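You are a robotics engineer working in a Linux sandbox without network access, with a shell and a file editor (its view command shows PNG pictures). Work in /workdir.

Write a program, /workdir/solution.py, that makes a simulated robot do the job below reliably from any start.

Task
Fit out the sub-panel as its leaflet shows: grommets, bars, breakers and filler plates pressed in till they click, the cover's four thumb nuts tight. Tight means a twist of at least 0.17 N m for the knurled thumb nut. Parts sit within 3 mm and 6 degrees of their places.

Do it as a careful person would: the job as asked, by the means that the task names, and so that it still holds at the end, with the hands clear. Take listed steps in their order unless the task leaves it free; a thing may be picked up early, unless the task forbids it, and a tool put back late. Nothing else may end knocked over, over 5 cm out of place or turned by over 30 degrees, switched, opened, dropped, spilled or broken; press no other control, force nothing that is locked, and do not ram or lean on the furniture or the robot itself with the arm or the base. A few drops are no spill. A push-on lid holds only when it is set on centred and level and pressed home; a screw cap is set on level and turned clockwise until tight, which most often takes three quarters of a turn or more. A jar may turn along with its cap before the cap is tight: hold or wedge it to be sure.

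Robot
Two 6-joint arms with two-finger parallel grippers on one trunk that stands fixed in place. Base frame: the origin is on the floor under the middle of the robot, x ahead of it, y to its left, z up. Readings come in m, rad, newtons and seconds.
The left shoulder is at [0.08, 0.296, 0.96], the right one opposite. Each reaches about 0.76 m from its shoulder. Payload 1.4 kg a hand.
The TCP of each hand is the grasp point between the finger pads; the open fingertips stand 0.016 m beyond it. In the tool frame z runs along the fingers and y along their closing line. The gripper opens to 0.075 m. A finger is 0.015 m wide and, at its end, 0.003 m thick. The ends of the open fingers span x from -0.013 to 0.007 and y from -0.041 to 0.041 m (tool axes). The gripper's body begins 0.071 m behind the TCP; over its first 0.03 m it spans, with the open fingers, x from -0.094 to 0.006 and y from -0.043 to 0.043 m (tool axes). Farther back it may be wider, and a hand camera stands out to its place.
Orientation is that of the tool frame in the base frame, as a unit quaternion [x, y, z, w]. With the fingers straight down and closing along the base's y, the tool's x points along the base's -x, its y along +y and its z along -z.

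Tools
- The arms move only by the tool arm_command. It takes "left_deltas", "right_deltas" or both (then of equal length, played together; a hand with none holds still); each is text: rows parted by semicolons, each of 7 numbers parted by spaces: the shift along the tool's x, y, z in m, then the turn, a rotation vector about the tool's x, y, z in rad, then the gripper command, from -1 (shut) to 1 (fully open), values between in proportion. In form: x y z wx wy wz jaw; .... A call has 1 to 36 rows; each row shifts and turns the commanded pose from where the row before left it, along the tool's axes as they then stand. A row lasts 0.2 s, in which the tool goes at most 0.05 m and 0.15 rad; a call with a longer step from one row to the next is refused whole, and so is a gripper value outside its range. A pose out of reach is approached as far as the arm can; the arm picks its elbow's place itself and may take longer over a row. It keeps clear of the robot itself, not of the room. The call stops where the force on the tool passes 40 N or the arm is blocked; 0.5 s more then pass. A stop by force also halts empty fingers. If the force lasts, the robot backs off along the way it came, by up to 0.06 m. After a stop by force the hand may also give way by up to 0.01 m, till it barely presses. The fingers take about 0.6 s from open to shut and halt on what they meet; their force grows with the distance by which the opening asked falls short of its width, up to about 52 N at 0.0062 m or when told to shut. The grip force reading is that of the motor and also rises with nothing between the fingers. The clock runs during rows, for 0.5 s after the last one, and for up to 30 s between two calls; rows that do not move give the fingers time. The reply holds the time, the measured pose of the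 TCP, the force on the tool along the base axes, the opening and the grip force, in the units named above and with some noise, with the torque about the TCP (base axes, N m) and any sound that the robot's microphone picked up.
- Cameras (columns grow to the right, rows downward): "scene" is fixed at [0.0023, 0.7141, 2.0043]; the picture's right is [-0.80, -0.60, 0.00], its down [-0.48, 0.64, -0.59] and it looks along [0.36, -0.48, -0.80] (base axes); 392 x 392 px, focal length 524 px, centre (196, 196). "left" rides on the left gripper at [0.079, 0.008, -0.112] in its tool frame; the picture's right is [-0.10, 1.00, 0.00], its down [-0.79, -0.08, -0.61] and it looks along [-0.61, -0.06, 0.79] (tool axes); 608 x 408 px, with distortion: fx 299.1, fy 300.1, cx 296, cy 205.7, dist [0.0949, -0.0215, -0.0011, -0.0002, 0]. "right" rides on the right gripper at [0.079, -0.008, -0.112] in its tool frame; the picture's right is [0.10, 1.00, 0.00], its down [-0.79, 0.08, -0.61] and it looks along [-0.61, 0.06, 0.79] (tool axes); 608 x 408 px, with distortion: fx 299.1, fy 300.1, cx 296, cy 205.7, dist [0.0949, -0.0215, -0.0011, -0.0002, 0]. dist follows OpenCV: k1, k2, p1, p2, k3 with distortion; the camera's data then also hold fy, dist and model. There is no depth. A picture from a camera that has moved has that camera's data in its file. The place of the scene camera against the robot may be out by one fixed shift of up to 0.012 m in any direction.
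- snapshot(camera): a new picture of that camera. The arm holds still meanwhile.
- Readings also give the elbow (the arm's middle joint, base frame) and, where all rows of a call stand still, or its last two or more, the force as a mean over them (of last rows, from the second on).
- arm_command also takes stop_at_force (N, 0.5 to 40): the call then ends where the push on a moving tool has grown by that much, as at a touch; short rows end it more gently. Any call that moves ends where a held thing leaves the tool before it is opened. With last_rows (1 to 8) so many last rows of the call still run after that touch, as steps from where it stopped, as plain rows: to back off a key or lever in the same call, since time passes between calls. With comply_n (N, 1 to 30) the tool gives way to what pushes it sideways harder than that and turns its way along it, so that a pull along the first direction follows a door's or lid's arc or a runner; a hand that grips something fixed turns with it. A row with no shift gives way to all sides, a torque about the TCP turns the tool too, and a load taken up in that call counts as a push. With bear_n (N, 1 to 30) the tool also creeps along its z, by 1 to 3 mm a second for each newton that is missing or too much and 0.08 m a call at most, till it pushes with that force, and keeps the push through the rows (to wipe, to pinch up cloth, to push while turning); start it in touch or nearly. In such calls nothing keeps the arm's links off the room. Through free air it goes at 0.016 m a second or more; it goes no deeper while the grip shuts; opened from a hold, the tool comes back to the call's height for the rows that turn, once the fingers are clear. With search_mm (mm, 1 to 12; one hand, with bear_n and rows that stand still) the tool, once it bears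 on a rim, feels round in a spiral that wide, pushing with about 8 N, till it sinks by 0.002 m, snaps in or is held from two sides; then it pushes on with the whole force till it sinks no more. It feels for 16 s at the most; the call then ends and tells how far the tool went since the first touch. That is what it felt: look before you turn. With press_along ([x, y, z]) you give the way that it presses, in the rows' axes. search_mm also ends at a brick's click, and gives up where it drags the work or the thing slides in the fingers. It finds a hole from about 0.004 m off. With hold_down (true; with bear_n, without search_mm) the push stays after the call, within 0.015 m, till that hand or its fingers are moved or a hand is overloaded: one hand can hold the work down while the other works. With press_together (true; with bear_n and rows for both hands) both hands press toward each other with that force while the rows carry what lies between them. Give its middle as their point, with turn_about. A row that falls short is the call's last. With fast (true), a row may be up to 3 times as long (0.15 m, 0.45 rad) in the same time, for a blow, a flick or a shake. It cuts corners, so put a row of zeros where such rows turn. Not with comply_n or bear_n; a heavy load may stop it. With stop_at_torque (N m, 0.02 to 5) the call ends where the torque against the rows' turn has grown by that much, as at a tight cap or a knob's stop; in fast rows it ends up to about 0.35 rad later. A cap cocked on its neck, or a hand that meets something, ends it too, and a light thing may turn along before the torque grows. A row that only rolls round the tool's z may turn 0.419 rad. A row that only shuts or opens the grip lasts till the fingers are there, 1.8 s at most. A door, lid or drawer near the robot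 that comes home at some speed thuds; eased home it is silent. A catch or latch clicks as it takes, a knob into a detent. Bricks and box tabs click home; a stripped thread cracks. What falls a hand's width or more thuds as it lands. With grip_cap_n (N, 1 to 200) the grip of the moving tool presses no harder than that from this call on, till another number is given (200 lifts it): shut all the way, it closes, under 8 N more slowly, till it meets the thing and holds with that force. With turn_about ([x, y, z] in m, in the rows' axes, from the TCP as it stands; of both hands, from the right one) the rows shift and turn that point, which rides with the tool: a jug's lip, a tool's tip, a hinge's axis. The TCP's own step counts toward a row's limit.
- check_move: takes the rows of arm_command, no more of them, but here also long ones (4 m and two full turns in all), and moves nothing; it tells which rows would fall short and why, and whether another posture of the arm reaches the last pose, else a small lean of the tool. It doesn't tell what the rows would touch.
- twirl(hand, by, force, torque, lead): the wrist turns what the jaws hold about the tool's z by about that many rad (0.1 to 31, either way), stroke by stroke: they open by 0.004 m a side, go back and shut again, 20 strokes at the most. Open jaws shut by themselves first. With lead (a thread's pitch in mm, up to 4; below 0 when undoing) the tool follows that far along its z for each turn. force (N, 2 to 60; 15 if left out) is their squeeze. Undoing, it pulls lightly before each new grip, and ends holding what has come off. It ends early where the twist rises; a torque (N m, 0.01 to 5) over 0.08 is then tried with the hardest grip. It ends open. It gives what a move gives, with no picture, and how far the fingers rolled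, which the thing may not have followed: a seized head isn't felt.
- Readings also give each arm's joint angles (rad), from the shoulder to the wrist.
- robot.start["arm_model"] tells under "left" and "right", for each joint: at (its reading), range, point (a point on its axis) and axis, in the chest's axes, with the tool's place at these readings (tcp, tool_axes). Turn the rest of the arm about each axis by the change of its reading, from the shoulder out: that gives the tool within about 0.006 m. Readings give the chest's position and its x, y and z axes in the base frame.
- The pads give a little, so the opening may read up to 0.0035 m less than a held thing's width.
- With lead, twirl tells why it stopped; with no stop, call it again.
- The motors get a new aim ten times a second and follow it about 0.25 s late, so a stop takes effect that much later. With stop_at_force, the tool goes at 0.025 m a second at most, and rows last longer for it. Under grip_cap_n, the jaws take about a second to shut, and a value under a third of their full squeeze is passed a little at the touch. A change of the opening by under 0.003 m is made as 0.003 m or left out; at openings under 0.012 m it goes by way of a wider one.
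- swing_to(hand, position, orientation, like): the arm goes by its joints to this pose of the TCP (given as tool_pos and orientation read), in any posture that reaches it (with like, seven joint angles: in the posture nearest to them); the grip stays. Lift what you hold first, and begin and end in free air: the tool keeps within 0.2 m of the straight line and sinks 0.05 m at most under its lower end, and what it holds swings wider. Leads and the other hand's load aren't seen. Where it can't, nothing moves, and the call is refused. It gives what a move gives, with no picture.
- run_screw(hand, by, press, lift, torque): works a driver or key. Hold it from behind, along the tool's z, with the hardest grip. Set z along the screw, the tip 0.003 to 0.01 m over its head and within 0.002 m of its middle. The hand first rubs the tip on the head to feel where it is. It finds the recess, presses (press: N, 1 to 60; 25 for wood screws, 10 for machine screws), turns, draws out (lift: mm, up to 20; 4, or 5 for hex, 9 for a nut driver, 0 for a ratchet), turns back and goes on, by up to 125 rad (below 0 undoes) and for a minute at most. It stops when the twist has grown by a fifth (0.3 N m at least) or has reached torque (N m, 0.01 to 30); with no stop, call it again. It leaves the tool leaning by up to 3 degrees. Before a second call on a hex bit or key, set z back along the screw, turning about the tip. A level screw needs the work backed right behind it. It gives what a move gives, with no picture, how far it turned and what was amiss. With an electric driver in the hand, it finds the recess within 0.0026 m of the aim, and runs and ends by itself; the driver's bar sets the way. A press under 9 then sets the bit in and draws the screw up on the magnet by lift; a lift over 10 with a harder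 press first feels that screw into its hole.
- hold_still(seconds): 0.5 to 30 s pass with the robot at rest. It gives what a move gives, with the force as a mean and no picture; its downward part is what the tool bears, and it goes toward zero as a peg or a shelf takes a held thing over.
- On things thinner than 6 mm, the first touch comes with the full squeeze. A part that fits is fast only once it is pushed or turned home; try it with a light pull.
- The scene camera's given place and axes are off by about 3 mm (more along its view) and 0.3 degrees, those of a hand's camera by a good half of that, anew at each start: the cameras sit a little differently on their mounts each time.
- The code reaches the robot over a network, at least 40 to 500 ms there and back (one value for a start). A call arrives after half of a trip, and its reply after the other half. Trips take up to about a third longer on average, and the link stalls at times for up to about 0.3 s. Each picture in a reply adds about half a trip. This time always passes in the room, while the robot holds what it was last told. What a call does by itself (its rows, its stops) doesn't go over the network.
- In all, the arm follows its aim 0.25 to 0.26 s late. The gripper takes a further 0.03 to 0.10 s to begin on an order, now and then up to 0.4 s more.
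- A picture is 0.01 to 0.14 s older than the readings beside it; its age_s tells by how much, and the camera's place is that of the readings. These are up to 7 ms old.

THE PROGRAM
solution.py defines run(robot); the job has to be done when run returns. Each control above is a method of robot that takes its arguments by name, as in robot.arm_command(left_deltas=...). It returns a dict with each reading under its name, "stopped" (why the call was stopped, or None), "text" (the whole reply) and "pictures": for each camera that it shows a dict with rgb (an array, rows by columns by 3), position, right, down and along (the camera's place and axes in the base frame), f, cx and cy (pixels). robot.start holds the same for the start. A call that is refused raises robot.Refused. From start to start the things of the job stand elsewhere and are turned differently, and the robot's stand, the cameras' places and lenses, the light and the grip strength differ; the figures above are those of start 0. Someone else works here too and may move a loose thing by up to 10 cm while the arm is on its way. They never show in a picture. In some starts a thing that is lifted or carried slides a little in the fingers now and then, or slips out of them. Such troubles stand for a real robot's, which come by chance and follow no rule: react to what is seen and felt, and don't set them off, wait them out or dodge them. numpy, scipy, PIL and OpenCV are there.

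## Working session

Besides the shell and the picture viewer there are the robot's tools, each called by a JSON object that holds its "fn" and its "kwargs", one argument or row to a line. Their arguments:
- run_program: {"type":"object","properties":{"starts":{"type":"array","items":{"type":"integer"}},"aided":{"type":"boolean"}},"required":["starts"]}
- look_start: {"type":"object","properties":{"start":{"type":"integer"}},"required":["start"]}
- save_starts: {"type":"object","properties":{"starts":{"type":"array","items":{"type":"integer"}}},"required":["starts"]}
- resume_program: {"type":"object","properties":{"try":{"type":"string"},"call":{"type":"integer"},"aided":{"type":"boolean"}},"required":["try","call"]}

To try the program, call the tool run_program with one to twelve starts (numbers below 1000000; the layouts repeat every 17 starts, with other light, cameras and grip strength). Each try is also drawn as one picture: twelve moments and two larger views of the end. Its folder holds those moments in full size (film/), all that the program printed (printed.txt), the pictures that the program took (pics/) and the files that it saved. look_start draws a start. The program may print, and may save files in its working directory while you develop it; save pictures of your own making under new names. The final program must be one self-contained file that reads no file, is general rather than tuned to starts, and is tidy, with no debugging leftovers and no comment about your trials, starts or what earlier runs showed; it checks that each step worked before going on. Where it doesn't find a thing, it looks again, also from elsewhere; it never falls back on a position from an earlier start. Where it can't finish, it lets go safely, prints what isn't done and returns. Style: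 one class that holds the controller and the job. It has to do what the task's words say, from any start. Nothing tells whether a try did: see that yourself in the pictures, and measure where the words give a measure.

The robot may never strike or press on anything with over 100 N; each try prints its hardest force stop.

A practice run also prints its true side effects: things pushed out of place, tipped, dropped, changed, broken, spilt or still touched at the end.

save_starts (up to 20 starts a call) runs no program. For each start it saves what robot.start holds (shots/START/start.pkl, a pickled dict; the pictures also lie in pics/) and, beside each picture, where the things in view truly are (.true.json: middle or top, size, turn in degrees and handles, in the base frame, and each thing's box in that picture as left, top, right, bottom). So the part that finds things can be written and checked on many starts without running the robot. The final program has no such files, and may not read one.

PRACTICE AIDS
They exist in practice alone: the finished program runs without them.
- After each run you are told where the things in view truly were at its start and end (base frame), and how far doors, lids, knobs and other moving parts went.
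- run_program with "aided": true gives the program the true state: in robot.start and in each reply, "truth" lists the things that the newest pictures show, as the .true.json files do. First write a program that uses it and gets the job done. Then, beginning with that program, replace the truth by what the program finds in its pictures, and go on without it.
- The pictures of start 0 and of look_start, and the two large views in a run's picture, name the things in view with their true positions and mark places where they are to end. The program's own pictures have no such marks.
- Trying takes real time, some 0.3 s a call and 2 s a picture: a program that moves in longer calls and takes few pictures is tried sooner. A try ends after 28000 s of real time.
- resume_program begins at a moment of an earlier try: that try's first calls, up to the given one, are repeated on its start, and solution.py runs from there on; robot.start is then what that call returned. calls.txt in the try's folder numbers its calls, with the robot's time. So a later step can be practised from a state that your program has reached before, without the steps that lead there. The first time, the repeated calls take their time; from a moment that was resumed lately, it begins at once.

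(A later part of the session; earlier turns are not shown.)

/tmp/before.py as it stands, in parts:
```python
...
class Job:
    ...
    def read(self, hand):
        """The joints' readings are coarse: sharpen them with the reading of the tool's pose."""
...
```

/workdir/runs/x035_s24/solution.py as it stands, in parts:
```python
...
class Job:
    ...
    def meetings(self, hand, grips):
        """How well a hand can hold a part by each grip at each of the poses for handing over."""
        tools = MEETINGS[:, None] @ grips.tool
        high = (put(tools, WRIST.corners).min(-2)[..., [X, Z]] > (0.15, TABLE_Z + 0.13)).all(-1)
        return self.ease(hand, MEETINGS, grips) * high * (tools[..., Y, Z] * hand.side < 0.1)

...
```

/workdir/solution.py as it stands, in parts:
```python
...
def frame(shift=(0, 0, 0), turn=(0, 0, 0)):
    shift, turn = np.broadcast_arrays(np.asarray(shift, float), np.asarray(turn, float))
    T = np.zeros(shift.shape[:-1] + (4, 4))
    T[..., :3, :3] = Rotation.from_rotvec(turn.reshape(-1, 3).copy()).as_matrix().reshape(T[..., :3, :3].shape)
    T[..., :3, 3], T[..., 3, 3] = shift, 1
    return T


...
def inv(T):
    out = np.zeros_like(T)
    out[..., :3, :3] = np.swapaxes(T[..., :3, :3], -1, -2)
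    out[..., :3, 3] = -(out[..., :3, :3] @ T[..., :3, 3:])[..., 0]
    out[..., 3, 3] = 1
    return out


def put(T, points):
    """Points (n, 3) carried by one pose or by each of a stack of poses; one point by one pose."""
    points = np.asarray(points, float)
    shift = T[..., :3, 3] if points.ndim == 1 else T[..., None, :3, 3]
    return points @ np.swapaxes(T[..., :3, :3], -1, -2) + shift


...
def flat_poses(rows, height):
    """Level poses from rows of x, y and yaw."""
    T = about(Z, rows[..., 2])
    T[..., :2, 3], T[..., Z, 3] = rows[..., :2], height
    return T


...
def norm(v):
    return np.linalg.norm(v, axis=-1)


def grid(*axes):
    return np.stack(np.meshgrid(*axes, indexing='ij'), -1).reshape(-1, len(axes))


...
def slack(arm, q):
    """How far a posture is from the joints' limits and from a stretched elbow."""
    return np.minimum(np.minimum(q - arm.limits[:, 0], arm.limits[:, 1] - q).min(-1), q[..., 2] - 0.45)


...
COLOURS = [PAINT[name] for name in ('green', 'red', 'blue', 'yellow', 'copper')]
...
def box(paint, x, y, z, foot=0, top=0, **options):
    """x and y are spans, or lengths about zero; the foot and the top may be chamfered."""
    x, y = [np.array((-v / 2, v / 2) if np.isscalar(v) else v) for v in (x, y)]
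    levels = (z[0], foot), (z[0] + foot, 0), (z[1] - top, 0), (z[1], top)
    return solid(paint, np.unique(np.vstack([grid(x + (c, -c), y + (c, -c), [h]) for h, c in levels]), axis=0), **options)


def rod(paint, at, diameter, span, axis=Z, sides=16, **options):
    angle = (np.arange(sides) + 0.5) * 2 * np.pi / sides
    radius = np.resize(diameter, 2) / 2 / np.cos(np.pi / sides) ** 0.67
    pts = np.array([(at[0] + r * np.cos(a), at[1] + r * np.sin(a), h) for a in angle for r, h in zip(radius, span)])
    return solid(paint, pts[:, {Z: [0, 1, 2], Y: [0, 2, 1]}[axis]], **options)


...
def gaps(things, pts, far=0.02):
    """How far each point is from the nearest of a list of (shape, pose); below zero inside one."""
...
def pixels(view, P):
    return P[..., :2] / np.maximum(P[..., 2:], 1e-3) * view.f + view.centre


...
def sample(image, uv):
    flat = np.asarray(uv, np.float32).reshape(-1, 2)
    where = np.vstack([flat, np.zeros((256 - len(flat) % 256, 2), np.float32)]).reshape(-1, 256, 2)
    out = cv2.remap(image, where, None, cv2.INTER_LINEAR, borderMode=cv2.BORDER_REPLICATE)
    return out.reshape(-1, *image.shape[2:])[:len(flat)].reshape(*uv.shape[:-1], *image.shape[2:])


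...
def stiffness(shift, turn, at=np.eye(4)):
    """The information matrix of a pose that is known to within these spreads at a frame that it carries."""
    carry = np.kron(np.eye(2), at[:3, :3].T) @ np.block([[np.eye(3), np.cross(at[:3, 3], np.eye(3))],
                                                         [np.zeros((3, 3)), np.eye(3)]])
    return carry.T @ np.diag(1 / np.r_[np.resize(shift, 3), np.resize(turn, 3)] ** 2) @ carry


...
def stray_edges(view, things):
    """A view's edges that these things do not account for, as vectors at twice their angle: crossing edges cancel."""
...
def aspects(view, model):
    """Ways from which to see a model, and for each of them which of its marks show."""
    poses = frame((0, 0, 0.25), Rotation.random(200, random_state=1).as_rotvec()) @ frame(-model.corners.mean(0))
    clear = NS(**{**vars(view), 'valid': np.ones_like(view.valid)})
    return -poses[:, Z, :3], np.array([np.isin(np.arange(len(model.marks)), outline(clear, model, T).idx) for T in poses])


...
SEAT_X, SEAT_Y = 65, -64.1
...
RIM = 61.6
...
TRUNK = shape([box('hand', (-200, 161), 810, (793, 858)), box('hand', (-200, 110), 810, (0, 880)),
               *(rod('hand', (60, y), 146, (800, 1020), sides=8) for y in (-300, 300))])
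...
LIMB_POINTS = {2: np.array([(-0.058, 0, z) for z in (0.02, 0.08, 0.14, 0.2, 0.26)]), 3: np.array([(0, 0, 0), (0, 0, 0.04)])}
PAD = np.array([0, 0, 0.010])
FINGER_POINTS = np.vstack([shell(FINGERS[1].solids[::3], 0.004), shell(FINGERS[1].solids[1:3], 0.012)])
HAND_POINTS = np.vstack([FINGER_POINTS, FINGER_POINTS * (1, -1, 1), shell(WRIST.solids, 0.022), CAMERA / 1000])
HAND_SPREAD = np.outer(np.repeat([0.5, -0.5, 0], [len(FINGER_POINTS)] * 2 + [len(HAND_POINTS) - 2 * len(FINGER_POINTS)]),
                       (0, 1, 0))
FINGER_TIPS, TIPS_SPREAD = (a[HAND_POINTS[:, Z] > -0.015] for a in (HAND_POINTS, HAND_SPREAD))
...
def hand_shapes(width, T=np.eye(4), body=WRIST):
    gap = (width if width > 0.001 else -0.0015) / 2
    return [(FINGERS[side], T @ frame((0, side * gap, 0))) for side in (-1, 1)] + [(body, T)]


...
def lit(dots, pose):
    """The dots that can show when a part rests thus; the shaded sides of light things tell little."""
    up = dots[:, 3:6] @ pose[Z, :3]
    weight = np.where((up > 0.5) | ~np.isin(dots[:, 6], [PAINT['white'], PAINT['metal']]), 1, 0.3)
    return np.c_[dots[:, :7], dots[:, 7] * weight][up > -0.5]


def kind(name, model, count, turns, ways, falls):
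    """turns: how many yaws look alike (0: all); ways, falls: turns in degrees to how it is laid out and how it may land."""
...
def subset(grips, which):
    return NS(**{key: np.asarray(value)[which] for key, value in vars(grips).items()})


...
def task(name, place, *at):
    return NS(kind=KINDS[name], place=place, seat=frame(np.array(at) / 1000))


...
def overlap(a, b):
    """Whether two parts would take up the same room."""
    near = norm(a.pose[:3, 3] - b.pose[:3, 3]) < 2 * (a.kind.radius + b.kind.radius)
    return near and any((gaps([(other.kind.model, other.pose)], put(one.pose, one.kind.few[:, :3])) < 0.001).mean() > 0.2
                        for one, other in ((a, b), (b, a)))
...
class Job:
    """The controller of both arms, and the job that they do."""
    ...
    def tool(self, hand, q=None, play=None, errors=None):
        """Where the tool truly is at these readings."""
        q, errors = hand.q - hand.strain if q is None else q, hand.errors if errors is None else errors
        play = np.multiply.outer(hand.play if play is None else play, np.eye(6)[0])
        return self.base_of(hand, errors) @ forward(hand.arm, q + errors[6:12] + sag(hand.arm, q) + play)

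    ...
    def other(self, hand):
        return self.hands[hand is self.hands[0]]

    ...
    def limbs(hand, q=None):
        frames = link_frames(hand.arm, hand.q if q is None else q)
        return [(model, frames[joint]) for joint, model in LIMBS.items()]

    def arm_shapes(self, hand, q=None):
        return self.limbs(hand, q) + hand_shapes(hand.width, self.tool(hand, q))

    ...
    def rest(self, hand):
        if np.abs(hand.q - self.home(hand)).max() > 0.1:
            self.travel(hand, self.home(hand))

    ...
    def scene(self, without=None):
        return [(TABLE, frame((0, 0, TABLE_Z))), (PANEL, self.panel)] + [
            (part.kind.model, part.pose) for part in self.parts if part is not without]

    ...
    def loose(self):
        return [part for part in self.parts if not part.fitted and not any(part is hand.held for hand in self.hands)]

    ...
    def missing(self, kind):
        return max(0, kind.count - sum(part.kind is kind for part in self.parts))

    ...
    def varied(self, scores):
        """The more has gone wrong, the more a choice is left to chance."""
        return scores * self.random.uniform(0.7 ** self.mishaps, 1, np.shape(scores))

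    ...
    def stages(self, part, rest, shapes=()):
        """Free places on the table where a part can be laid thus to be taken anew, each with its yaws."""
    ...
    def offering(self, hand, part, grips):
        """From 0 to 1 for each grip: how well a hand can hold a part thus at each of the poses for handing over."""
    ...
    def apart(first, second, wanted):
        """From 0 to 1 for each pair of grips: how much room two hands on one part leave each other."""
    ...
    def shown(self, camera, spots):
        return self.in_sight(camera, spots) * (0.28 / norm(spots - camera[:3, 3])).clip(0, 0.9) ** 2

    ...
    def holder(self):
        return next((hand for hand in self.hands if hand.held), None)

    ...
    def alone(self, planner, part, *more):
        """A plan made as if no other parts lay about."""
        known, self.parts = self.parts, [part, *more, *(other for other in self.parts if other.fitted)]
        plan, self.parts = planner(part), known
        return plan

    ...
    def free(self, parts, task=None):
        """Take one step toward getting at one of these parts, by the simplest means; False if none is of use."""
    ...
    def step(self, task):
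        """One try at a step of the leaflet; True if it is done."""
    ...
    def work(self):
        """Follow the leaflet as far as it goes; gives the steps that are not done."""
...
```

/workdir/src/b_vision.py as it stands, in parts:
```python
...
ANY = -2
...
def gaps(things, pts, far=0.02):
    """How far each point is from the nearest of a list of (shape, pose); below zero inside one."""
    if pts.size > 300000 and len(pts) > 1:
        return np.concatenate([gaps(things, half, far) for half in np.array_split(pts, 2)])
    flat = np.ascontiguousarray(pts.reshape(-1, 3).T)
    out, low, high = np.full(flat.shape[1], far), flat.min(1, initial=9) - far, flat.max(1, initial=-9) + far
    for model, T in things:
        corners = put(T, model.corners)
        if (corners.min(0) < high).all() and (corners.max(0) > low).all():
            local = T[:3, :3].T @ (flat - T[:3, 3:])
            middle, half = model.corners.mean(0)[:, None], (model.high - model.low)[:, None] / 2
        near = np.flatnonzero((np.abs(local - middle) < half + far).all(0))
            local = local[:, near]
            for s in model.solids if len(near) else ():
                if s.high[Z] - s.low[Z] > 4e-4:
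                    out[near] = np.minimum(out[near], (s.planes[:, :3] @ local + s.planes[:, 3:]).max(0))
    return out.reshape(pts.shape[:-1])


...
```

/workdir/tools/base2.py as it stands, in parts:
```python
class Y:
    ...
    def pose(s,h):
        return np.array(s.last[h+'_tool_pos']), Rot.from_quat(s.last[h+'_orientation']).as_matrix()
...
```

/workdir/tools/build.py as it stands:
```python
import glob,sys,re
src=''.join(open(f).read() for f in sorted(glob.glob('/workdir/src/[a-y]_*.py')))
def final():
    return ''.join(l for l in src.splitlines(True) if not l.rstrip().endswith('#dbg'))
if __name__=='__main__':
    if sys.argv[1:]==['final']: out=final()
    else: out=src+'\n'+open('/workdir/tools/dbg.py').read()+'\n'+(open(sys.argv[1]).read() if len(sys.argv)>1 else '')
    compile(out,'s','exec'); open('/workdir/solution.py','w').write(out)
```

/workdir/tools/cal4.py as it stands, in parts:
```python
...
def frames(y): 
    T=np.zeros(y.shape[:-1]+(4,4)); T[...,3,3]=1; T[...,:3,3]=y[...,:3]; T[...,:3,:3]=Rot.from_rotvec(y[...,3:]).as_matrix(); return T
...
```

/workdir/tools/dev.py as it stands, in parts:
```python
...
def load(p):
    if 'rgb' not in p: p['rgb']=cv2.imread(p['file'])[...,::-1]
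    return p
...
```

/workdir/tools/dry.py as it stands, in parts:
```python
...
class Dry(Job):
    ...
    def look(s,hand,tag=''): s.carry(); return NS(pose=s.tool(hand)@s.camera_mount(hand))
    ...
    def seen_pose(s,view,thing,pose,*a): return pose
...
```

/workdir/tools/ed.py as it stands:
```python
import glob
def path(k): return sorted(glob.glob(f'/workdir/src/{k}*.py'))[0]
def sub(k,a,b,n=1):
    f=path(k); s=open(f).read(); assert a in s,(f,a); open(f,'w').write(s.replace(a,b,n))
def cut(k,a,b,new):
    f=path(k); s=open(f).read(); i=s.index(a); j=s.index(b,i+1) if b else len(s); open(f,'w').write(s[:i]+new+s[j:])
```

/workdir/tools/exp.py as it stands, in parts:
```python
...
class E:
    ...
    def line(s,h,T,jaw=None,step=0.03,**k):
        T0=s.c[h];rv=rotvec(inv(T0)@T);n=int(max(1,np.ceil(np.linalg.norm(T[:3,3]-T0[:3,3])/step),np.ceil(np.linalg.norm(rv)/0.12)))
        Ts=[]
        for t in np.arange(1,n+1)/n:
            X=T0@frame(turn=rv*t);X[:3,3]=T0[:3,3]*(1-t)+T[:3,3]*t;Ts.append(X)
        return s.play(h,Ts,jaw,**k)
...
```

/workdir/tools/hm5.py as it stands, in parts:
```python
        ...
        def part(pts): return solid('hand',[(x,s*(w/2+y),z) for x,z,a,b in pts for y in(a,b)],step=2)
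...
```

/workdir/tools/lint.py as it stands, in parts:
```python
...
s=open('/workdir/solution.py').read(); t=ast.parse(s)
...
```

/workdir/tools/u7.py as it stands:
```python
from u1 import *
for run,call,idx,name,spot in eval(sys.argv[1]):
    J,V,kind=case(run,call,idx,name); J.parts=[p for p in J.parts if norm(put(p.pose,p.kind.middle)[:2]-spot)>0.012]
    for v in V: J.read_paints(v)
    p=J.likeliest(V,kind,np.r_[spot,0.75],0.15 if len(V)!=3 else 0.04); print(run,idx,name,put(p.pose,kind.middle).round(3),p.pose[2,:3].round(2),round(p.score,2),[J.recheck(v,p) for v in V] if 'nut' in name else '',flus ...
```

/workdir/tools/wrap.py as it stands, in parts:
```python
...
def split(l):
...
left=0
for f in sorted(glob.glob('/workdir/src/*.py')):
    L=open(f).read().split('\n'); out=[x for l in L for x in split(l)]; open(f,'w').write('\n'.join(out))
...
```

```bash
cd /workdir; sed -i 's/^        near = np.flatnonzero((np.abs(local - middle)/            near = np.flatnonzero((np.abs(local - middle)/' src/b_vision.py; python3 tools/build.py final && python3 tools/lint.py; grep -n "seen &= depth" -B3 -A3 solution.py; grep -n "rgb" solution.py | cut -c1-150; grep -n "#dbg" src/[a-d]*.py | cut -c1-150; cd tools;  TO=400 ./par u7.py "[('044_start76',1252,[127,128,129,126],'thumb nut',(.282,-.009))]" "[('044_start49',162,[33,34,35],'20 A breaker',(.268,-.019))]"; TO=200 ./par d11.py "RUNS[4:5]" "RUNS[16:17]"
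```

```text
unused def __init__
attrs never read []
undefined []
534-                                                                   2), ((D[:, :2] - rays * D[:, 2:]) / depth).swapaxes(0, 1)
535-    found, length = sample(edges, uv), np.hypot(du, dv) + 1e-6
536-    seen = shows[((inv(T)[:, :3, 3] - marks[:, :3].mean(0)) @ ways.T).argmax(1)]
537:    seen &= depth[:, 0] < sample(view.depth, uv / COARSE) + 0.003
538-    return (seen * ((found[..., 0] * (dv ** 2 - du ** 2) - found[...,
539-                                                                 1] * 2 * du * dv) / length - 0.1 * length)).sum(1) * view.f
540-
291:    (h, w), f, centre = picture['rgb'].shape[:2], picture['f'], np.array([picture['cx'], picture['cy']])
297:    rgb = cv2.remap(picture['rgb'].astype(np.float32), mx, my, cv2.INTER_CUBIC, borderMode=cv2.BORDER_REPLICATE)
299:    return NS(log=np.log(cv2.GaussianBlur(rgb.clip(0, 255), (0, 0), 0.8) + 20), f=f, centre=centre, size=np.array([w, h]),
src/b_vision.py:123:              rgb=rgb.clip(0, 255).astype(np.uint8),  #dbg
044_start76 [127, 128, 129, 126] thumb nut [ 0.282 -0.008  0.745] [-0.05  0.02 -1.  ] 0.58 [np.float64(0.6636597048271925), np.float64(0.5621046417939414), np.float64(0.8896459318287417), np.float64(0.7126765069598879)]
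044_start49 [33, 34, 35] 20 A breaker [ 0.269 -0.019  0.759] [-0.97  0.01  0.25] 0.44 
Traceback (most recent call last):
  File "/workdir/tools/d11.py", line 27, in <module>
    J,V,TR=data(run); t=time.time()
           ~~~~^^^^^
  File "/workdir/tools/d11.py", line 14, in data
    J,V=survey_views(run,n); f=f'/workdir/data/cal4_{run}_{n}.pkl'
        ~~~~~~~~~~~~^^^^^^^
  File "/workdir/tools/c1.py", line 14, in survey_views
    J=Job(NS(start=R[0][2])); V=[]
  File "/tmp/all.py", line 878, in __init__
    self.robot, self.reading, self.troubles = robot, robot.start, (Setback, robot.Refused, ValueError)
                                                                            ^^^^^^^^^^^^^
AttributeError: 'types.SimpleNamespace' object has no attribute 'Refused'
Traceback (most recent call last):
  File "/workdir/tools/d11.py", line 27, in <module>
    J,V,TR=data(run); t=time.time()
           ~~~~^^^^^
  File "/workdir/tools/d11.py", line 14, in data
    J,V=survey_views(run,n); f=f'/workdir/data/cal4_{run}_{n}.pkl'
        ~~~~~~~~~~~~^^^^^^^
  File "/workdir/tools/c1.py", line 14, in survey_views
    J=Job(NS(start=R[0][2])); V=[]
  File "/tmp/all.py", line 878, in __init__
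    self.robot, self.reading, self.troubles = robot, robot.start, (Setback, robot.Refused, ValueError)
                                                                            ^^^^^^^^^^^^^
AttributeError: 'types.SimpleNamespace' object has no attribute 'Refused'
```

```bash
cd /workdir; sed -i 's/J=Job(NS(start=R\[0\]\[2\]))/J=Job(NS(start=R[0][2],Refused=Setback))/' tools/*.py; python3 - <<'EOF'
old=set(open('/tmp/before.py').read().split('\n')); L=open('solution.py').read().split('\n')
for i,l in enumerate(L):
    if l not in old and L[i-1] not in old and (L[i-1]+' '+l.strip()) in old: print(i,'…'+L[i-1][-38:],'⏎',l.strip()[:60])
EOF
```

```text
92 …(b - a).max() / step), endpoint=False) ⏎ for a, b in zip(knots, knots[1:])])
231 …}) if s.paint == PAINT['metal'] else s ⏎ for s in model.solids]})
394 …e(3), np.cross(at[:3, 3], np.eye(3))], ⏎ [np.zeros((3, 3)), np.eye(3)]])
533 ….f + view.centre[:, None]).swapaxes(1, ⏎ 2), ((D[:, :2] - rays * D[:, 2:]) / depth).swapaxes(0, 1)
538 … 0] * (dv ** 2 - du ** 2) - found[..., ⏎ 1] * 2 * du * dv) / length - 0.1 * length)).sum(1) * view.f
556 … others, prior, (4, 2.5, 1.5, 1.5), T) ⏎ for start in [T, *(T @ untwist(draws @ spread.T))]]
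573 …, t, z) for s in (-1, 1) for t in span ⏎ for half, z in ((width / 2, SLOT_Z), (width / 2, 14.7), (0.9
583 …2.5, s * 165), 210, (0, RIM), step=6), ⏎ box('steel', 330, (s * 102.5, s * 105), (0, RIM), step=6),
586 ….1, SEAT_Y + 13.1), (0, 7.8), top=0.9, ⏎ step=4)]
589 ….array([72.4, 105]), (RIM - 1.9, RIM), ⏎ step=3),
603 …), (9, -68, 2, 24), (-97, -68, 0, 24), ⏎ (-97, -60, 0, 24)],
628 …-92, 36), 76, (-36, 70), edges=False), ⏎ box('hand', (-92, -24), 72, (70, 275), edges=False)]),
635 …ND_POINTS) - 2 * len(FINGER_POINTS)]), ⏎ (0, 1, 0))
638 …, z) for z in np.arange(15, -15, -1.5) ⏎ for x in np.arange(6.6, -5.8 + (z - 15) * 0.73, -1.5)]) / 10
680 …2), *(rod('black', (0, 0), 13.6, ends) ⏎ for ends in ((-0.1, 0), (21, 21.1)))])
717 …=lit(few, T), odds=1 if i <= len(ways) ⏎ else 0.85,
719 …ts[np.isin(dots[:, 6], COLOURS)][::4], ⏎ T), turns=turns if i <= len(ways) or T[Z, Z] < -0.99 else 1)
747 …    *((Z, 19.9 + more, span, (0, top)) ⏎ for span, top in (((23, 33), 50), ((-33, -23), 50), ((6, 22)
750 …0, 21.7)) for span in (14, (20, 40))), ⏎ *((Z, span, 10.6, (0, 22)) for span in (16, (22, 42))),
769 …se 12)), (0, np.pi) if kind.turns == 1 ⏎ or i else (0,)):
780 …terp(room, (0.0013, 0.0035), (0.7, 1), ⏎ left=0) + 0.01 * hold[able]
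783 …       if hold[k] > 0.1 and gaps(part, ⏎ put(tools[able[k]], HAND_POINTS + (width + 0.01) * HAND_SPRE
785 …[able[k]], width, 0.0, hold[k], i == 0 ⏎ and way[Z] < -0.45, 100 * i + 10 * flip + angle))
806 …out(X, roll) @ about(Y, np.pi + pitch) ⏎ for more in (0, -7, 7)])
814 …right) / 2, 0.0065 - P[..., Z].min(1)] ⏎ for side in (0, -0.7, 0.7)]
829 …ar', 'the green seat', SEAT_X, SEAT_Y, ⏎ 2.5),
941 … robot = [(model, back @ T) for model, ⏎ T in self.limbs(hand) + self.arm_shapes(self.other(hand)) + 
1134 …d + 1].min() / 2 - 0.02 * lengths[end] ⏎ for r, end in zip(room, ends)]
1169 …hand.name, position=T[:3, 3].tolist(), ⏎ like=self.reading[hand.name + '_joint angles'],
1180 …r j, pts in LIMB_POINTS.items()], -2), ⏎ 0.07).min(-1) - 0.038
1213 …r q, end in zip((start, goal), ends)], ⏎ 0).clip(max=0.013)
1246 … @ frame(PAD), tries, stems, 0 * room, ⏎ tried, room)))
1309 … = gaps(fixed + [(PANEL, self.panel)], ⏎ spots[..., None, :] * (1, 1, 0) + np.outer(TABLE_Z + heights
1315 …(-0.54 - margin, 0.55 + margin, step), ⏎ np.arange(-0.24 - margin, 0.2 + margin, step), [0]))
1365 …INDS.values() if kind is not part.kind ⏎ and np.allclose(kind.model.corners, part.kind.model.corners)
1408 … len(seen) < 4 and np.abs(pixels(view, ⏎ put(inv(view.pose), middle)) / view.size - 0.5).max() < 0.5 
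1416 …/ kind.radius * 0.8 if part.rest.turns ⏎ else [0]), 0) @ frame(-middle)
1440 …y if self.missing(kind) and len(seeds) ⏎ for offer in self.offers(views, kind, seeds)]
1457 …is best.kind and o.stage >= best.stage ⏎ and norm(twist(inv(o.pose) @ best.pose) * (1, 1, 1, 0.03, 0.
1459 …t twin and not any(overlap(best, part) ⏎ for part in self.parts):
1465 …ndom, [stray_edges(view, self.scene()) ⏎ for view in views], aspects(views[0], kind.model)
1467 ….GaussianBlur(norm(field), (0, 0), 7), ⏎ pixels(view, put(inv(view.pose), spots))) * self.shown(view.
1480 … view, cv2.GaussianBlur(field, (0, 0), ⏎ blur) * 2.5 * blur, kind.model.marks[some], ways, shows[:, s
1485 …iddle), kind.radius * poses[:, :3, Z], ⏎ kind.radius * poses[:, :3, X] * bool(kind.turns)]
1496 … 0.1, frame(kind.middle)) + sum(f.info ⏎ for f in fits[:i] + fits[i + 1:] if f) / reach ** 2
1512 …elf.likely_poses(views, kind, spots)), ⏎ key=lambda part: part.merit)
1552 …= np.arange(0, 2 * np.pi / rest.turns, ⏎ min(0.35, 2 * kind.step / kind.radius)) if rest.turns else n
1578 …s(hand, lifted(tools, 0.003)), things, ⏎ np.minimum((grips.width + grips.extra)[k] + spare, FULL_OPEN
1656 …, grips.seats), things, 0.006, 0.0008, ⏎ 0.04 + 0.04 * part.kind.name.endswith('breaker'))
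1677 …orth), self.offering(self.other(hand), ⏎ part, takes)
1680 …5 else 0.2) * self.apart(grips, takes, ⏎ pairs > np.maximum(value[:, None] / 0.6, 0.01))
1682 …grip=subset(takes, pairs[k].argmax()), ⏎ pose=self.meetings.poses[
1811 …lost.kind)] if near is None else near, ⏎ (-1, 1, 3))
1881 …ist(off) @ frame(-PAD), 'seen': False, ⏎ 'lay': part.pose})
1958 …l, inv(view.pose) @ part.pose, others, ⏎ stiffness(0.003, 0.025, frame(part.kind.middle)))
1985 …grip.tool))[3:]) @ frame(-kind.middle) ⏎ for lean in (0, 0.5)]
1990 …(0, 4, 4))] + [poses for rest in rests ⏎ for poses in self.stages(part, rest, shapes)])
2053 …ze=count)), self.random.uniform(-1, 1, ⏎ (count, 3))
2087 … TIPS_SPREAD, mount=np.eye(4), ease=1, ⏎ pick=None)
2095 …bset(grips, k), ease=ease[:, k].max(), ⏎ pose=poses[ease[:, k].argmax()])
2097 …], points=put(STICK, stick.kind.skin), ⏎ mount=STICK @ grips.tool[k],
2117 …imum(slack(hand.arm, postures) / 0.25, ⏎ 1).clip(0)) * (moved[:, Z, :3] @ pusher.mount[:3, Z] < -0.2)
2127 …art=part, start=poses[score.argmax()], ⏎ shift=way * run)
2137 …     shapes += hand_shapes(plan.width, ⏎ move @ plan.start @ plan.mount) + [(plan.part.kind.model, mo
2214 …f self.holder() or not self.free([part ⏎ for part in self.loose() if self.alone(self.square_pick, par
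2402 …k(hand), None, self.panel, at, 0.001), ⏎ at[:3, 3]) - nut.pose[:3, 3]) @ arc.tools
2456 … for part in self.parts if part.fitted ⏎ and norm((part.pose - self.panel @ task.seat)[:3, 3]) < 0.00
2514 …place})' for task in undone) if undone ⏎ else 'The panel is fitted out.')
```

```bash
cd /workdir; for n in 533 538 586 589 603 635 680 717 769 780 783 785 829 941 1180 1213 1246 1408 1416 1459 1465 1480 1496 1552 1677 1680 1811 1990 2053 2087 2117 2137 2214 2402 2514; do python3 - $n <<'EOF'
import sys
n=int(sys.argv[1]); L=open('solution.py').read().split('\n'); print(n,len(L[n-1])-len(L[n-1].lstrip()),L[n-1].strip(),L[n].strip())
EOF
done; sed -n '719,720p;1467,1469p;1682,1684p' solution.py
```

```text
533 4 uv, (du, dv) = (rays * view.f + view.centre[:, None]).swapaxes(1, 2), ((D[:, :2] - rays * D[:, 2:]) / depth).swapaxes(0, 1)
538 4 return (seen * ((found[..., 0] * (dv ** 2 - du ** 2) - found[..., 1] * 2 * du * dv) / length - 0.1 * length)).sum(1) * view.f
586 19 box(paint, (s * SEAT_X - 50, s * SEAT_X + 50), (SEAT_Y - 13.1, SEAT_Y + 13.1), (0, 7.8), top=0.9, step=4)]
589 8 solids += [box('steel', np.sign(x) * np.array([132.3, 165]), np.sign(y) * np.array([72.4, 105]), (RIM - 1.9, RIM), step=3),
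603 14 [(8.5, -55, 2, 24), (-76, -46, 0, 24), (-60, -42, 0, 21), (9, -68, 2, 24), (-97, -68, 0, 24), (-97, -60, 0, 24)],
635 0 HAND_SPREAD = np.outer(np.repeat([0.5, -0.5, 0], [len(FINGER_POINTS)] * 2 + [len(HAND_POINTS) - 2 * len(FINGER_POINTS)]), (0, 1, 0))
680 18 rod('white', (0, 0), 27, (9, 21), sides=32), *(rod('black', (0, 0), 13.6, ends) for ends in ((-0.1, 0), (21, 21.1)))])
717 4 rests = [NS(pose=lifted(T, -put(T, corners)[:, Z].min()), dots=lit(dots, T), few=lit(few, T), odds=1 if i <= len(ways) else 0.85,
769 8 for angle, flip in grid(np.radians(np.arange(0, 360, 6 if i in (0, 1, 2) else 12)), (0, np.pi) if kind.turns == 1 or i else (0,)):
780 12 hold = np.minimum(hold[able] + 0.15, 1) * np.interp(room, (0.0013, 0.0035), (0.7, 1), left=0) + 0.01 * hold[able]
783 16 if hold[k] > 0.1 and gaps(part, put(tools[able[k]], HAND_POINTS + (width + 0.01) * HAND_SPREAD)).min() > 0.0013:
785 20 rows.append((tools[able[k]], width, 0.0, hold[k], i == 0 and way[Z] < -0.45, 100 * i + 10 * flip + angle))
829 11 task('neutral bar', 'the white seat', -SEAT_X, SEAT_Y, 2.5), task('ground bar', 'the green seat', SEAT_X, SEAT_Y, 2.5),
941 8 robot = [(model, back @ T) for model, T in self.limbs(hand) + self.arm_shapes(self.other(hand)) + [(TRUNK, np.eye(4))]]
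1180 8 return gaps(things, np.concatenate([put(frames[j], pts) for j, pts in LIMB_POINTS.items()], -2), 0.07).min(-1) - 0.038
1213 12 need = np.min([0.13 * np.abs(path - q).max(1) + 0.8 * end - 0.001 for q, end in zip((start, goal), ends)], 0).clip(max=0.013)
1246 16 (pads, steps, parents, uses, postures, rooms), (self.tool(hand, tried) @ frame(PAD), tries, stems, 0 * room, tried, room)))
1408 12 if len(seen) < 4 and np.abs(pixels(view, put(inv(view.pose), middle)) / view.size - 0.5).max() < 0.5 + kind.radius:
1416 12 moves = frame(middle) @ flat_poses(grid(steps, steps, steps[::2] / kind.radius * 0.8 if part.rest.turns else [0]), 0) @ frame(-middle)
1459 16 if best.merit > 0 and best.score > 0.42 and not twin and not any(overlap(best, part) for part in self.parts):
1465 8 random, edges, (ways, shows) = self.random, [stray_edges(view, self.scene()) for view in views], aspects(views[0], kind.model)
1480 16 problem = view, cv2.GaussianBlur(field, (0, 0), blur) * 2.5 * blur, kind.model.marks[some], ways, shows[:, some]
1496 16 prior = stiffness(0.003, 0.1, frame(kind.middle)) + sum(f.info for f in fits[:i] + fits[i + 1:] if f) / reach ** 2
1552 12 yaws = np.arange(0, 2 * np.pi / rest.turns, min(0.35, 2 * kind.step / kind.radius)) if rest.turns else np.zeros(1)
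1677 12 mine, its = self.offering(hand, part, grips) * self.varied(self.meetings.worth), self.offering(self.other(hand), part, takes)
1680 12 pairs *= (0.6 if part.kind.radius > 0.035 else 0.2) * self.apart(grips, takes, pairs > np.maximum(value[:, None] / 0.6, 0.01))
1811 8 hints = np.reshape([lost.spot for lost in self.doubts if self.missing(lost.kind)] if near is None else near, (-1, 1, 3))
1990 12 poses = np.concatenate([np.zeros((0, 4, 4))] + [poses for rest in rests for poses in self.stages(part, rest, shapes)])
2053 8 grips, skew = subset(grips, self.random.integers(len(grips.tool), size=count)), self.random.uniform(-1, 1, (count, 3))
2087 16 yield NS(hand=hand, width=width, points=FINGER_TIPS + width * TIPS_SPREAD, mount=np.eye(4), ease=1, pick=None)
2117 20 cap = np.sqrt(np.minimum(slack(hand.arm, postures) / 0.25, 1).clip(0)) * (moved[:, Z, :3] @ pusher.mount[:3, Z] < -0.2)
2137 12 shapes += hand_shapes(plan.width, move @ plan.start @ plan.mount) + [(plan.part.kind.model, move @ plan.part.pose)]
2214 12 if self.holder() or not self.free([part for part in self.loose() if self.alone(self.square_pick, part).value < 0.2]):
2402 8 tools = frame(put(self.seen_pose(self.look(hand), None, self.panel, at, 0.001), at[:3, 3]) - nut.pose[:3, 3]) @ arc.tools
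2514 4 print('Not done: ' + ', '.join(f'{task.kind.name} ({task.place})' for task in undone) if undone else 'The panel is fitted out.')
                key=lit(dots[np.isin(dots[:, 6], COLOURS)][::4],
                        T), turns=turns if i <= len(ways) or T[Z, Z] < -0.99 else 1)
        busy = sum(sample(cv2.GaussianBlur(norm(field), (0, 0), 7),
                          pixels(view, put(inv(view.pose), spots))) * self.shown(view.pose, spots)
                   for view, field in zip(views, edges)) ** 2 + 1e-9
            offer(pairs.max(1), lambda k: NS(how='hand over', grip=subset(takes, pairs[k].argmax()),
                                             pose=self.meetings.poses[
                (mine[k] * its[pairs[k].argmax()]).argmax()] @ frame(-part.kind.middle)))
```

```bash
cd /workdir; cat >> tools/ed.py <<'EOF'
import re
def rs(a,b):
    """whitespace-blind substitution in whichever file has it; b's later lines are indented relative to the first"""
    pat=r'\s+'.join(map(re.escape,a.split())); hits=[(f,m) for f in sorted(glob.glob('/workdir/src/*.py')) for m in re.finditer(pat,open(f).read())]
    assert len(hits)==1,(len(hits),a); f,m=hits[0]; s=open(f).read(); line=s[s.rfind('\n',0,m.start())+1:m.start()]; ind=line[:len(line)-len(line.lstrip())]
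    open(f,'w').write(s[:m.start()]+b.replace('\n','\n'+ind)+s[m.end():])
EOF
cat > /tmp/e.py <<'EOF'
from ed import *
rs("uv, (du, dv) = (rays * view.f + view.centre[:, None]).swapaxes(1, 2), ((D[:, :2] - rays * D[:, 2:]) / depth).swapaxes(0, 1)","uv = (rays * view.f + view.centre[:, None]).swapaxes(1, 2)\ndu, dv = ((D[:, :2] - rays * D[:, 2:]) / depth).swapaxes(0, 1)")
rs("return (seen * ((found[..., 0] * (dv ** 2 - du ** 2) - found[..., 1] * 2 * du * dv) / length - 0.1 * length)).sum(1) * view.f","agreement = (found[..., 0] * (dv ** 2 - du ** 2) - found[..., 1] * 2 * du * dv) / length\nreturn (seen * (agreement - 0.1 * length)).sum(1) * view.f")
rs("box(paint, (s * SEAT_X - 50, s * SEAT_X + 50), (SEAT_Y - 13.1, SEAT_Y + 13.1), (0, 7.8), top=0.9, step=4)]","box(paint, (s * SEAT_X - 50, s * SEAT_X + 50), (SEAT_Y - 13.1, SEAT_Y + 13.1), (0, 7.8),\n    top=0.9, step=4)]")
rs("solids += [box('steel', np.sign(x) * np.array([132.3, 165]), np.sign(y) * np.array([72.4, 105]), (RIM - 1.9, RIM), step=3),","solids += [box('steel', np.copysign((132.3, 165), x), np.copysign((72.4, 105), y), (RIM - 1.9, RIM), step=3),")
rs("HAND_SPREAD = np.outer(np.repeat([0.5, -0.5, 0], [len(FINGER_POINTS)] * 2 + [len(HAND_POINTS) - 2 * len(FINGER_POINTS)]), (0, 1, 0))","HAND_SPREAD = np.repeat([(0, 0.5, 0), (0, -0.5, 0), (0, 0, 0)],\n                        [len(FINGER_POINTS)] * 2 + [len(HAND_POINTS) - 2 * len(FINGER_POINTS)], 0)")
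rs("rod('white', (0, 0), 27, (9, 21), sides=32), *(rod('black', (0, 0), 13.6, ends) for ends in ((-0.1, 0), (21, 21.1)))])","rod('white', (0, 0), 27, (9, 21), sides=32),\n*(rod('black', (0, 0), 13.6, ends) for ends in ((-0.1, 0), (21, 21.1)))])")
rs("few=lit(few, T), odds=1 if i <= len(ways) else 0.85, key=lit(dots[np.isin(dots[:, 6], COLOURS)][::4], T), turns=","few=lit(few, T),\n            key=lit(dots[np.isin(dots[:, 6], COLOURS)][::4], T), odds=1 if i <= len(ways) else 0.85,\n            turns=")
rs("for angle, flip in grid(np.radians(np.arange(0, 360, 6 if i in (0, 1, 2) else 12)), (0, np.pi) if kind.turns == 1 or i else (0,)):","angles = np.radians(np.arange(0, 360, 6 if i < 3 else 12))\nfor angle, flip in grid(angles, (0, np.pi) if kind.turns == 1 or i else (0,)):")
rs("hold = np.minimum(hold[able] + 0.15, 1) * np.interp(room, (0.0013, 0.0035), (0.7, 1), left=0) + 0.01 * hold[able]","roomy = np.interp(room, (0.0013, 0.0035), (0.7, 1), left=0)\nhold = np.minimum(hold[able] + 0.15, 1) * roomy + 0.01 * hold[able]\nopened = HAND_POINTS + (width + 0.01) * HAND_SPREAD")
rs("gaps(part, put(tools[able[k]], HAND_POINTS + (width + 0.01) * HAND_SPREAD)).min() > 0.0013:","gaps(part, put(tools[able[k]], opened)).min() > 0.0013:")
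rs("rows.append((tools[able[k]], width, 0.0, hold[k], i == 0 and way[Z] < -0.45, 100 * i + 10 * flip + angle))","seats = i == 0 and way[Z] < -0.45\nrows.append((tools[able[k]], width, 0.0, hold[k], seats, 100 * i + 10 * flip + angle))")
rs("SEAT_Y, 2.5), task('ground bar', 'the green seat', SEAT_X, SEAT_Y, 2.5),","SEAT_Y, 2.5),\ntask('ground bar', 'the green seat', SEAT_X, SEAT_Y, 2.5),")
rs("robot = [(model, back @ T) for model, T in self.limbs(hand) + self.arm_shapes(self.other(hand)) + [(TRUNK, np.eye(4))]]","body = self.limbs(hand) + self.arm_shapes(self.other(hand)) + [(TRUNK, np.eye(4))]\nrobot = [(model, back @ T) for model, T in body]")
rs("return gaps(things, np.concatenate([put(frames[j], pts) for j, pts in LIMB_POINTS.items()], -2), 0.07).min(-1) - 0.038","points = np.concatenate([put(frames[j], pts) for j, pts in LIMB_POINTS.items()], -2)\nreturn gaps(things, points, 0.07).min(-1) - 0.038")
rs("need = np.min([0.13 * np.abs(path - q).max(1) + 0.8 * end - 0.001 for q, end in zip((start, goal), ends)], 0).clip(max=0.013)","needs = [0.13 * np.abs(path - q).max(1) + 0.8 * end - 0.001 for q, end in zip((start, goal), ends)]\nneed = np.min(needs, 0).clip(max=0.013)")
rs("(pads, steps, parents, uses, postures, rooms), (self.tool(hand, tried) @ frame(PAD), tries, stems, 0 * room, tried, room)))","(pads, steps, parents, uses, postures, rooms),\n(self.tool(hand, tried) @ frame(PAD), tries, stems, 0 * room, tried, room)))")
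rs("if len(seen) < 4 and np.abs(pixels(view, put(inv(view.pose), middle)) / view.size - 0.5).max() < 0.5 + kind.radius:","off_centre = np.abs(pixels(view, put(inv(view.pose), middle)) / view.size - 0.5).max()\nif len(seen) < 4 and off_centre < 0.5 + kind.radius:")
rs("moves = frame(middle) @ flat_poses(grid(steps, steps, steps[::2] / kind.radius * 0.8 if part.rest.turns else [0]), 0) @ frame(-middle)","yaws = steps[::2] / kind.radius * 0.8 if part.rest.turns else [0]\nmoves = frame(middle) @ flat_poses(grid(steps, steps, yaws), 0) @ frame(-middle)")
rs("if best.merit > 0 and best.score > 0.42 and not twin and not any(overlap(best, part) for part in self.parts):","if (best.merit > 0 and best.score > 0.42 and not twin\n        and not any(overlap(best, part) for part in self.parts)):")
rs("random, edges, (ways, shows) = self.random, [stray_edges(view, self.scene()) for view in views], aspects(views[0], kind.model)","random, edges = self.random, [stray_edges(view, self.scene()) for view in views]\nways, shows = aspects(views[0], kind.model)")
rs("busy = sum(sample(cv2.GaussianBlur(norm(field), (0, 0), 7), pixels(view, put(inv(view.pose), spots))) * self.shown(view.pose, spots) for view, field in zip(views, edges)) ** 2 + 1e-9","busy = sum(sample(cv2.GaussianBlur(norm(field), (0, 0), 7), pixels(view, put(inv(view.pose), spots)))\n           * self.shown(view.pose, spots) for view, field in zip(views, edges)) ** 2 + 1e-9")
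rs("problem = view, cv2.GaussianBlur(field, (0, 0), blur) * 2.5 * blur, kind.model.marks[some], ways, shows[:, some]","blurred = cv2.GaussianBlur(field, (0, 0), blur) * 2.5 * blur\nproblem = view, blurred, kind.model.marks[some], ways, shows[:, some]")
rs("prior = stiffness(0.003, 0.1, frame(kind.middle)) + sum(f.info for f in fits[:i] + fits[i + 1:] if f) / reach ** 2","known = sum(f.info for f in fits[:i] + fits[i + 1:] if f)\nprior = stiffness(0.003, 0.1, frame(kind.middle)) + known / reach ** 2")
rs("yaws = np.arange(0, 2 * np.pi / rest.turns, min(0.35, 2 * kind.step / kind.radius)) if rest.turns else np.zeros(1)","step = min(0.35, 2 * kind.step / kind.radius)\nyaws = np.arange(0, 2 * np.pi / rest.turns, step) if rest.turns else np.zeros(1)")
rs("mine, its = self.offering(hand, part, grips) * self.varied(self.meetings.worth), self.offering(self.other(hand), part, takes)","mine = self.offering(hand, part, grips) * self.varied(self.meetings.worth)\nits = self.offering(self.other(hand), part, takes)")
rs("pairs *= (0.6 if part.kind.radius > 0.035 else 0.2) * self.apart(grips, takes, pairs > np.maximum(value[:, None] / 0.6, 0.01))","wanted = pairs > np.maximum(value[:, None] / 0.6, 0.01)\npairs *= (0.6 if part.kind.radius > 0.035 else 0.2) * self.apart(grips, takes, wanted)\nmeetings = self.meetings.poses @ frame(-part.kind.middle)")
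rs("pose=self.meetings.poses[ (mine[k] * its[pairs[k].argmax()]).argmax()] @ frame(-part.kind.middle)))","pose=meetings[(mine[k] * its[pairs[k].argmax()]).argmax()]))")
rs("hints = np.reshape([lost.spot for lost in self.doubts if self.missing(lost.kind)] if near is None else near, (-1, 1, 3))","hints = [lost.spot for lost in self.doubts if self.missing(lost.kind)] if near is None else near\nhints = np.reshape(hints, (-1, 1, 3))")
rs("poses = np.concatenate([np.zeros((0, 4, 4))] + [poses for rest in rests for poses in self.stages(part, rest, shapes)])","places = [poses for rest in rests for poses in self.stages(part, rest, shapes)]\nposes = np.concatenate([np.zeros((0, 4, 4))] + places)")
rs("grips, skew = subset(grips, self.random.integers(len(grips.tool), size=count)), self.random.uniform(-1, 1, (count, 3)) skew *= (0.4, 0, 0.45)","grips = subset(grips, self.random.integers(len(grips.tool), size=count))\nskew = self.random.uniform(-1, 1, (count, 3)) * (0.4, 0, 0.45)")
rs("yield NS(hand=hand, width=width, points=FINGER_TIPS + width * TIPS_SPREAD, mount=np.eye(4), ease=1, pick=None)","yield NS(hand=hand, width=width, points=FINGER_TIPS + width * TIPS_SPREAD,\n         mount=np.eye(4), ease=1, pick=None)")
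rs("cap = np.sqrt(np.minimum(slack(hand.arm, postures) / 0.25, 1).clip(0)) * (moved[:, Z, :3] @ pusher.mount[:3, Z] < -0.2)","downward = moved[:, Z, :3] @ pusher.mount[:3, Z] < -0.2\ncap = np.sqrt((slack(hand.arm, postures) / 0.25).clip(0, 1)) * downward")
rs("shapes += hand_shapes(plan.width, move @ plan.start @ plan.mount) + [(plan.part.kind.model, move @ plan.part.pose)]","shapes += hand_shapes(plan.width, move @ plan.start @ plan.mount)\nshapes.append((plan.part.kind.model, move @ plan.part.pose))")
rs("if self.holder() or not self.free([part for part in self.loose() if self.alone(self.square_pick, part).value < 0.2]):","remote = [part for part in self.loose() if self.alone(self.square_pick, part).value < 0.2]\nif self.holder() or not self.free(remote):")
rs("tools = frame(put(self.seen_pose(self.look(hand), None, self.panel, at, 0.001), at[:3, 3]) - nut.pose[:3, 3]) @ arc.tools","panel = self.seen_pose(self.look(hand), None, self.panel, at, 0.001)\ntools = frame(put(panel, at[:3, 3]) - nut.pose[:3, 3]) @ arc.tools")
rs("undone = Job(robot).work() print('Not done: ' + ', '.join(f'{task.kind.name} ({task.place})' for task in undone) if undone else 'The panel is fitted out.')","undone = [f'{task.kind.name} ({task.place})' for task in Job(robot).work()]\nprint('Not done: ' + ', '.join(undone) if undone else 'The panel is fitted out.')")
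EOF
cd tools; cat > /tmp/chk.py <<'EOF'
import sys,pickle,numpy as np
G={}; exec(open('/workdir/solution.py').read(),G)
out=[G['HAND_SPREAD'],G['PANEL'].marks,G['PANEL_DOTS']]+[G['grips_of'](n).tool for n in G['KINDS']]+[r.key for k in G['KINDS'].values() for r in k.landings]
if sys.argv[1]=='a': pickle.dump(out,open('/tmp/chk.pkl','wb'))
else: print(all(a.shape==b.shape and np.allclose(a,b) for a,b in zip(out,pickle.load(open('/tmp/chk.pkl','rb')))))
EOF
python3 /tmp/chk.py a; PYTHONPATH=. python3 /tmp/e.py; python3 build.py final && python3 lint.py; python3 /tmp/chk.py b; awk 'length>124' ../solution.py | cut -c1-60; TO=400 ./par u7.py "[('044_start76',1252,[127,128,129,126],'thumb nut',(.282,-.009))]" "[('044_start49',162,[33,34,35],'20 A breaker',(.268,-.019))]"; TO=200 ./par d11.py "RUNS[4:5]" "RUNS[16:17]";  TO=200 ./par dry.py "[17]" "[18]"
```

```text
unused def __init__
attrs never read []
undefined []
True
    return NS(idx=idx[keep], pts=m[idx[keep], :3], normal=no
044_start76 [127, 128, 129, 126] thumb nut [ 0.282 -0.008  0.745] [-0.05  0.02 -1.  ] 0.58 [np.float64(0.6636597048271925), np.float64(0.5621046417939414), np.float64(0.8896459318287417), np.float64(0.7126765069598879)]
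044_start49 [33, 34, 35] 20 A breaker [ 0.269 -0.019  0.759] [-0.97  0.01  0.25] 0.44 
21 12s 19 / 19 err 0.5 0.9 0.61/235192 0.56/3175 0.69/6415 0.73/734 
33 17s 19 / 19 err 0.9 2.2 0.65/340526 0.59/6284 0.60/5671 0.58/1004 
17 49s 192MB 0:r65 1:r73 2:<mmet l stick 0.13 [ 0. 38.]>l00Ps<mmet l stick 0.62 [22. 51.]>l00Psl57Psl10sr78 3:l43h 4:r97 5:l57 6:l36 7:l27h 8:l16h 9:r37 10:l15h 11:l02sl21h 12:r45sr89 13:l98a231/6 14:r85a99/42 15:r85a240/6 16:l75a66/48 17:r37 18:l35sr70
18 58s 132MB 0:r58 1:r64 2:r69 3:l59~Psl36h 4:l36h 5:l21sl54 6:l18h 7:l23h 8:l37Psl99Psl04hh 9:l18h 10:l20h 11:l06sl19h 12:r85 13:l96a207/12 14:r85a84/42 15:r99a240/0 16:l75a45/48 17:r52 18:l35sr70
```

```bash
cd /workdir; awk 'length>124{print FILENAME": "FNR": "length}' src/*.py; wc -l solution.py; grep -n "vague" src/b_vision.py
```

```text
src/b_vision.py: 166: 127
src/f_motion.py: 9: 209
src/f_motion.py: 10: 155
src/g_find.py: 80: 194
src/g_find.py: 183: 135
src/g_find.py: 243: 146
src/i_act.py: 145: 164
src/i_act.py: 173: 127
src/i_act.py: 254: 137
src/i_act.py: 307: 197
src/i_free.py: 100: 152
src/i_free.py: 127: 173
src/j_seat.py: 12: 140
src/j_seat.py: 64: 125
src/j_seat.py: 98: 147
src/j_seat.py: 125: 239
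src/j_seat.py: 211: 158
2510 solution.py
166:    return NS(idx=idx[keep], pts=m[idx[keep], :3], normal=normal[keep], step=step[keep], vague=(paint[2:] == ANY).any(0)[keep])
180:    r = np.where(size > 0.45, signed, np.where(marks.vague[:, None], norm(slope), np.abs(slope[..., 0])))
```

```bash
cd /workdir; python3 - <<'EOF'
p='src/b_vision.py'
s=open(p).read()
old="    return NS(idx=idx[keep], pts=m[idx[keep], :3], normal=normal[keep], step=step[keep], vague=(paint[2:] == ANY).any(0)[keep])\n"
new="    vague = (paint[2:] == ANY).any(0)\n    return NS(idx=idx[keep], pts=m[idx[keep], :3], normal=normal[keep], step=step[keep], vague=vague[keep])\n"
assert old in s
open(p,'w').write(s.replace(old,new))
EOF
python3 tools/build.py final; python3 tools/lint.py; awk 'length>124{print FILENAME": "FNR": "length}' solution.py; cp -r src src_bak_045; cp solution.py solution_final_045.py; grep -n "open(\|np.save\|imwrite\|pickle\|truth" solution.py | head
```

```text
unused def __init__
attrs never read []
undefined []
```

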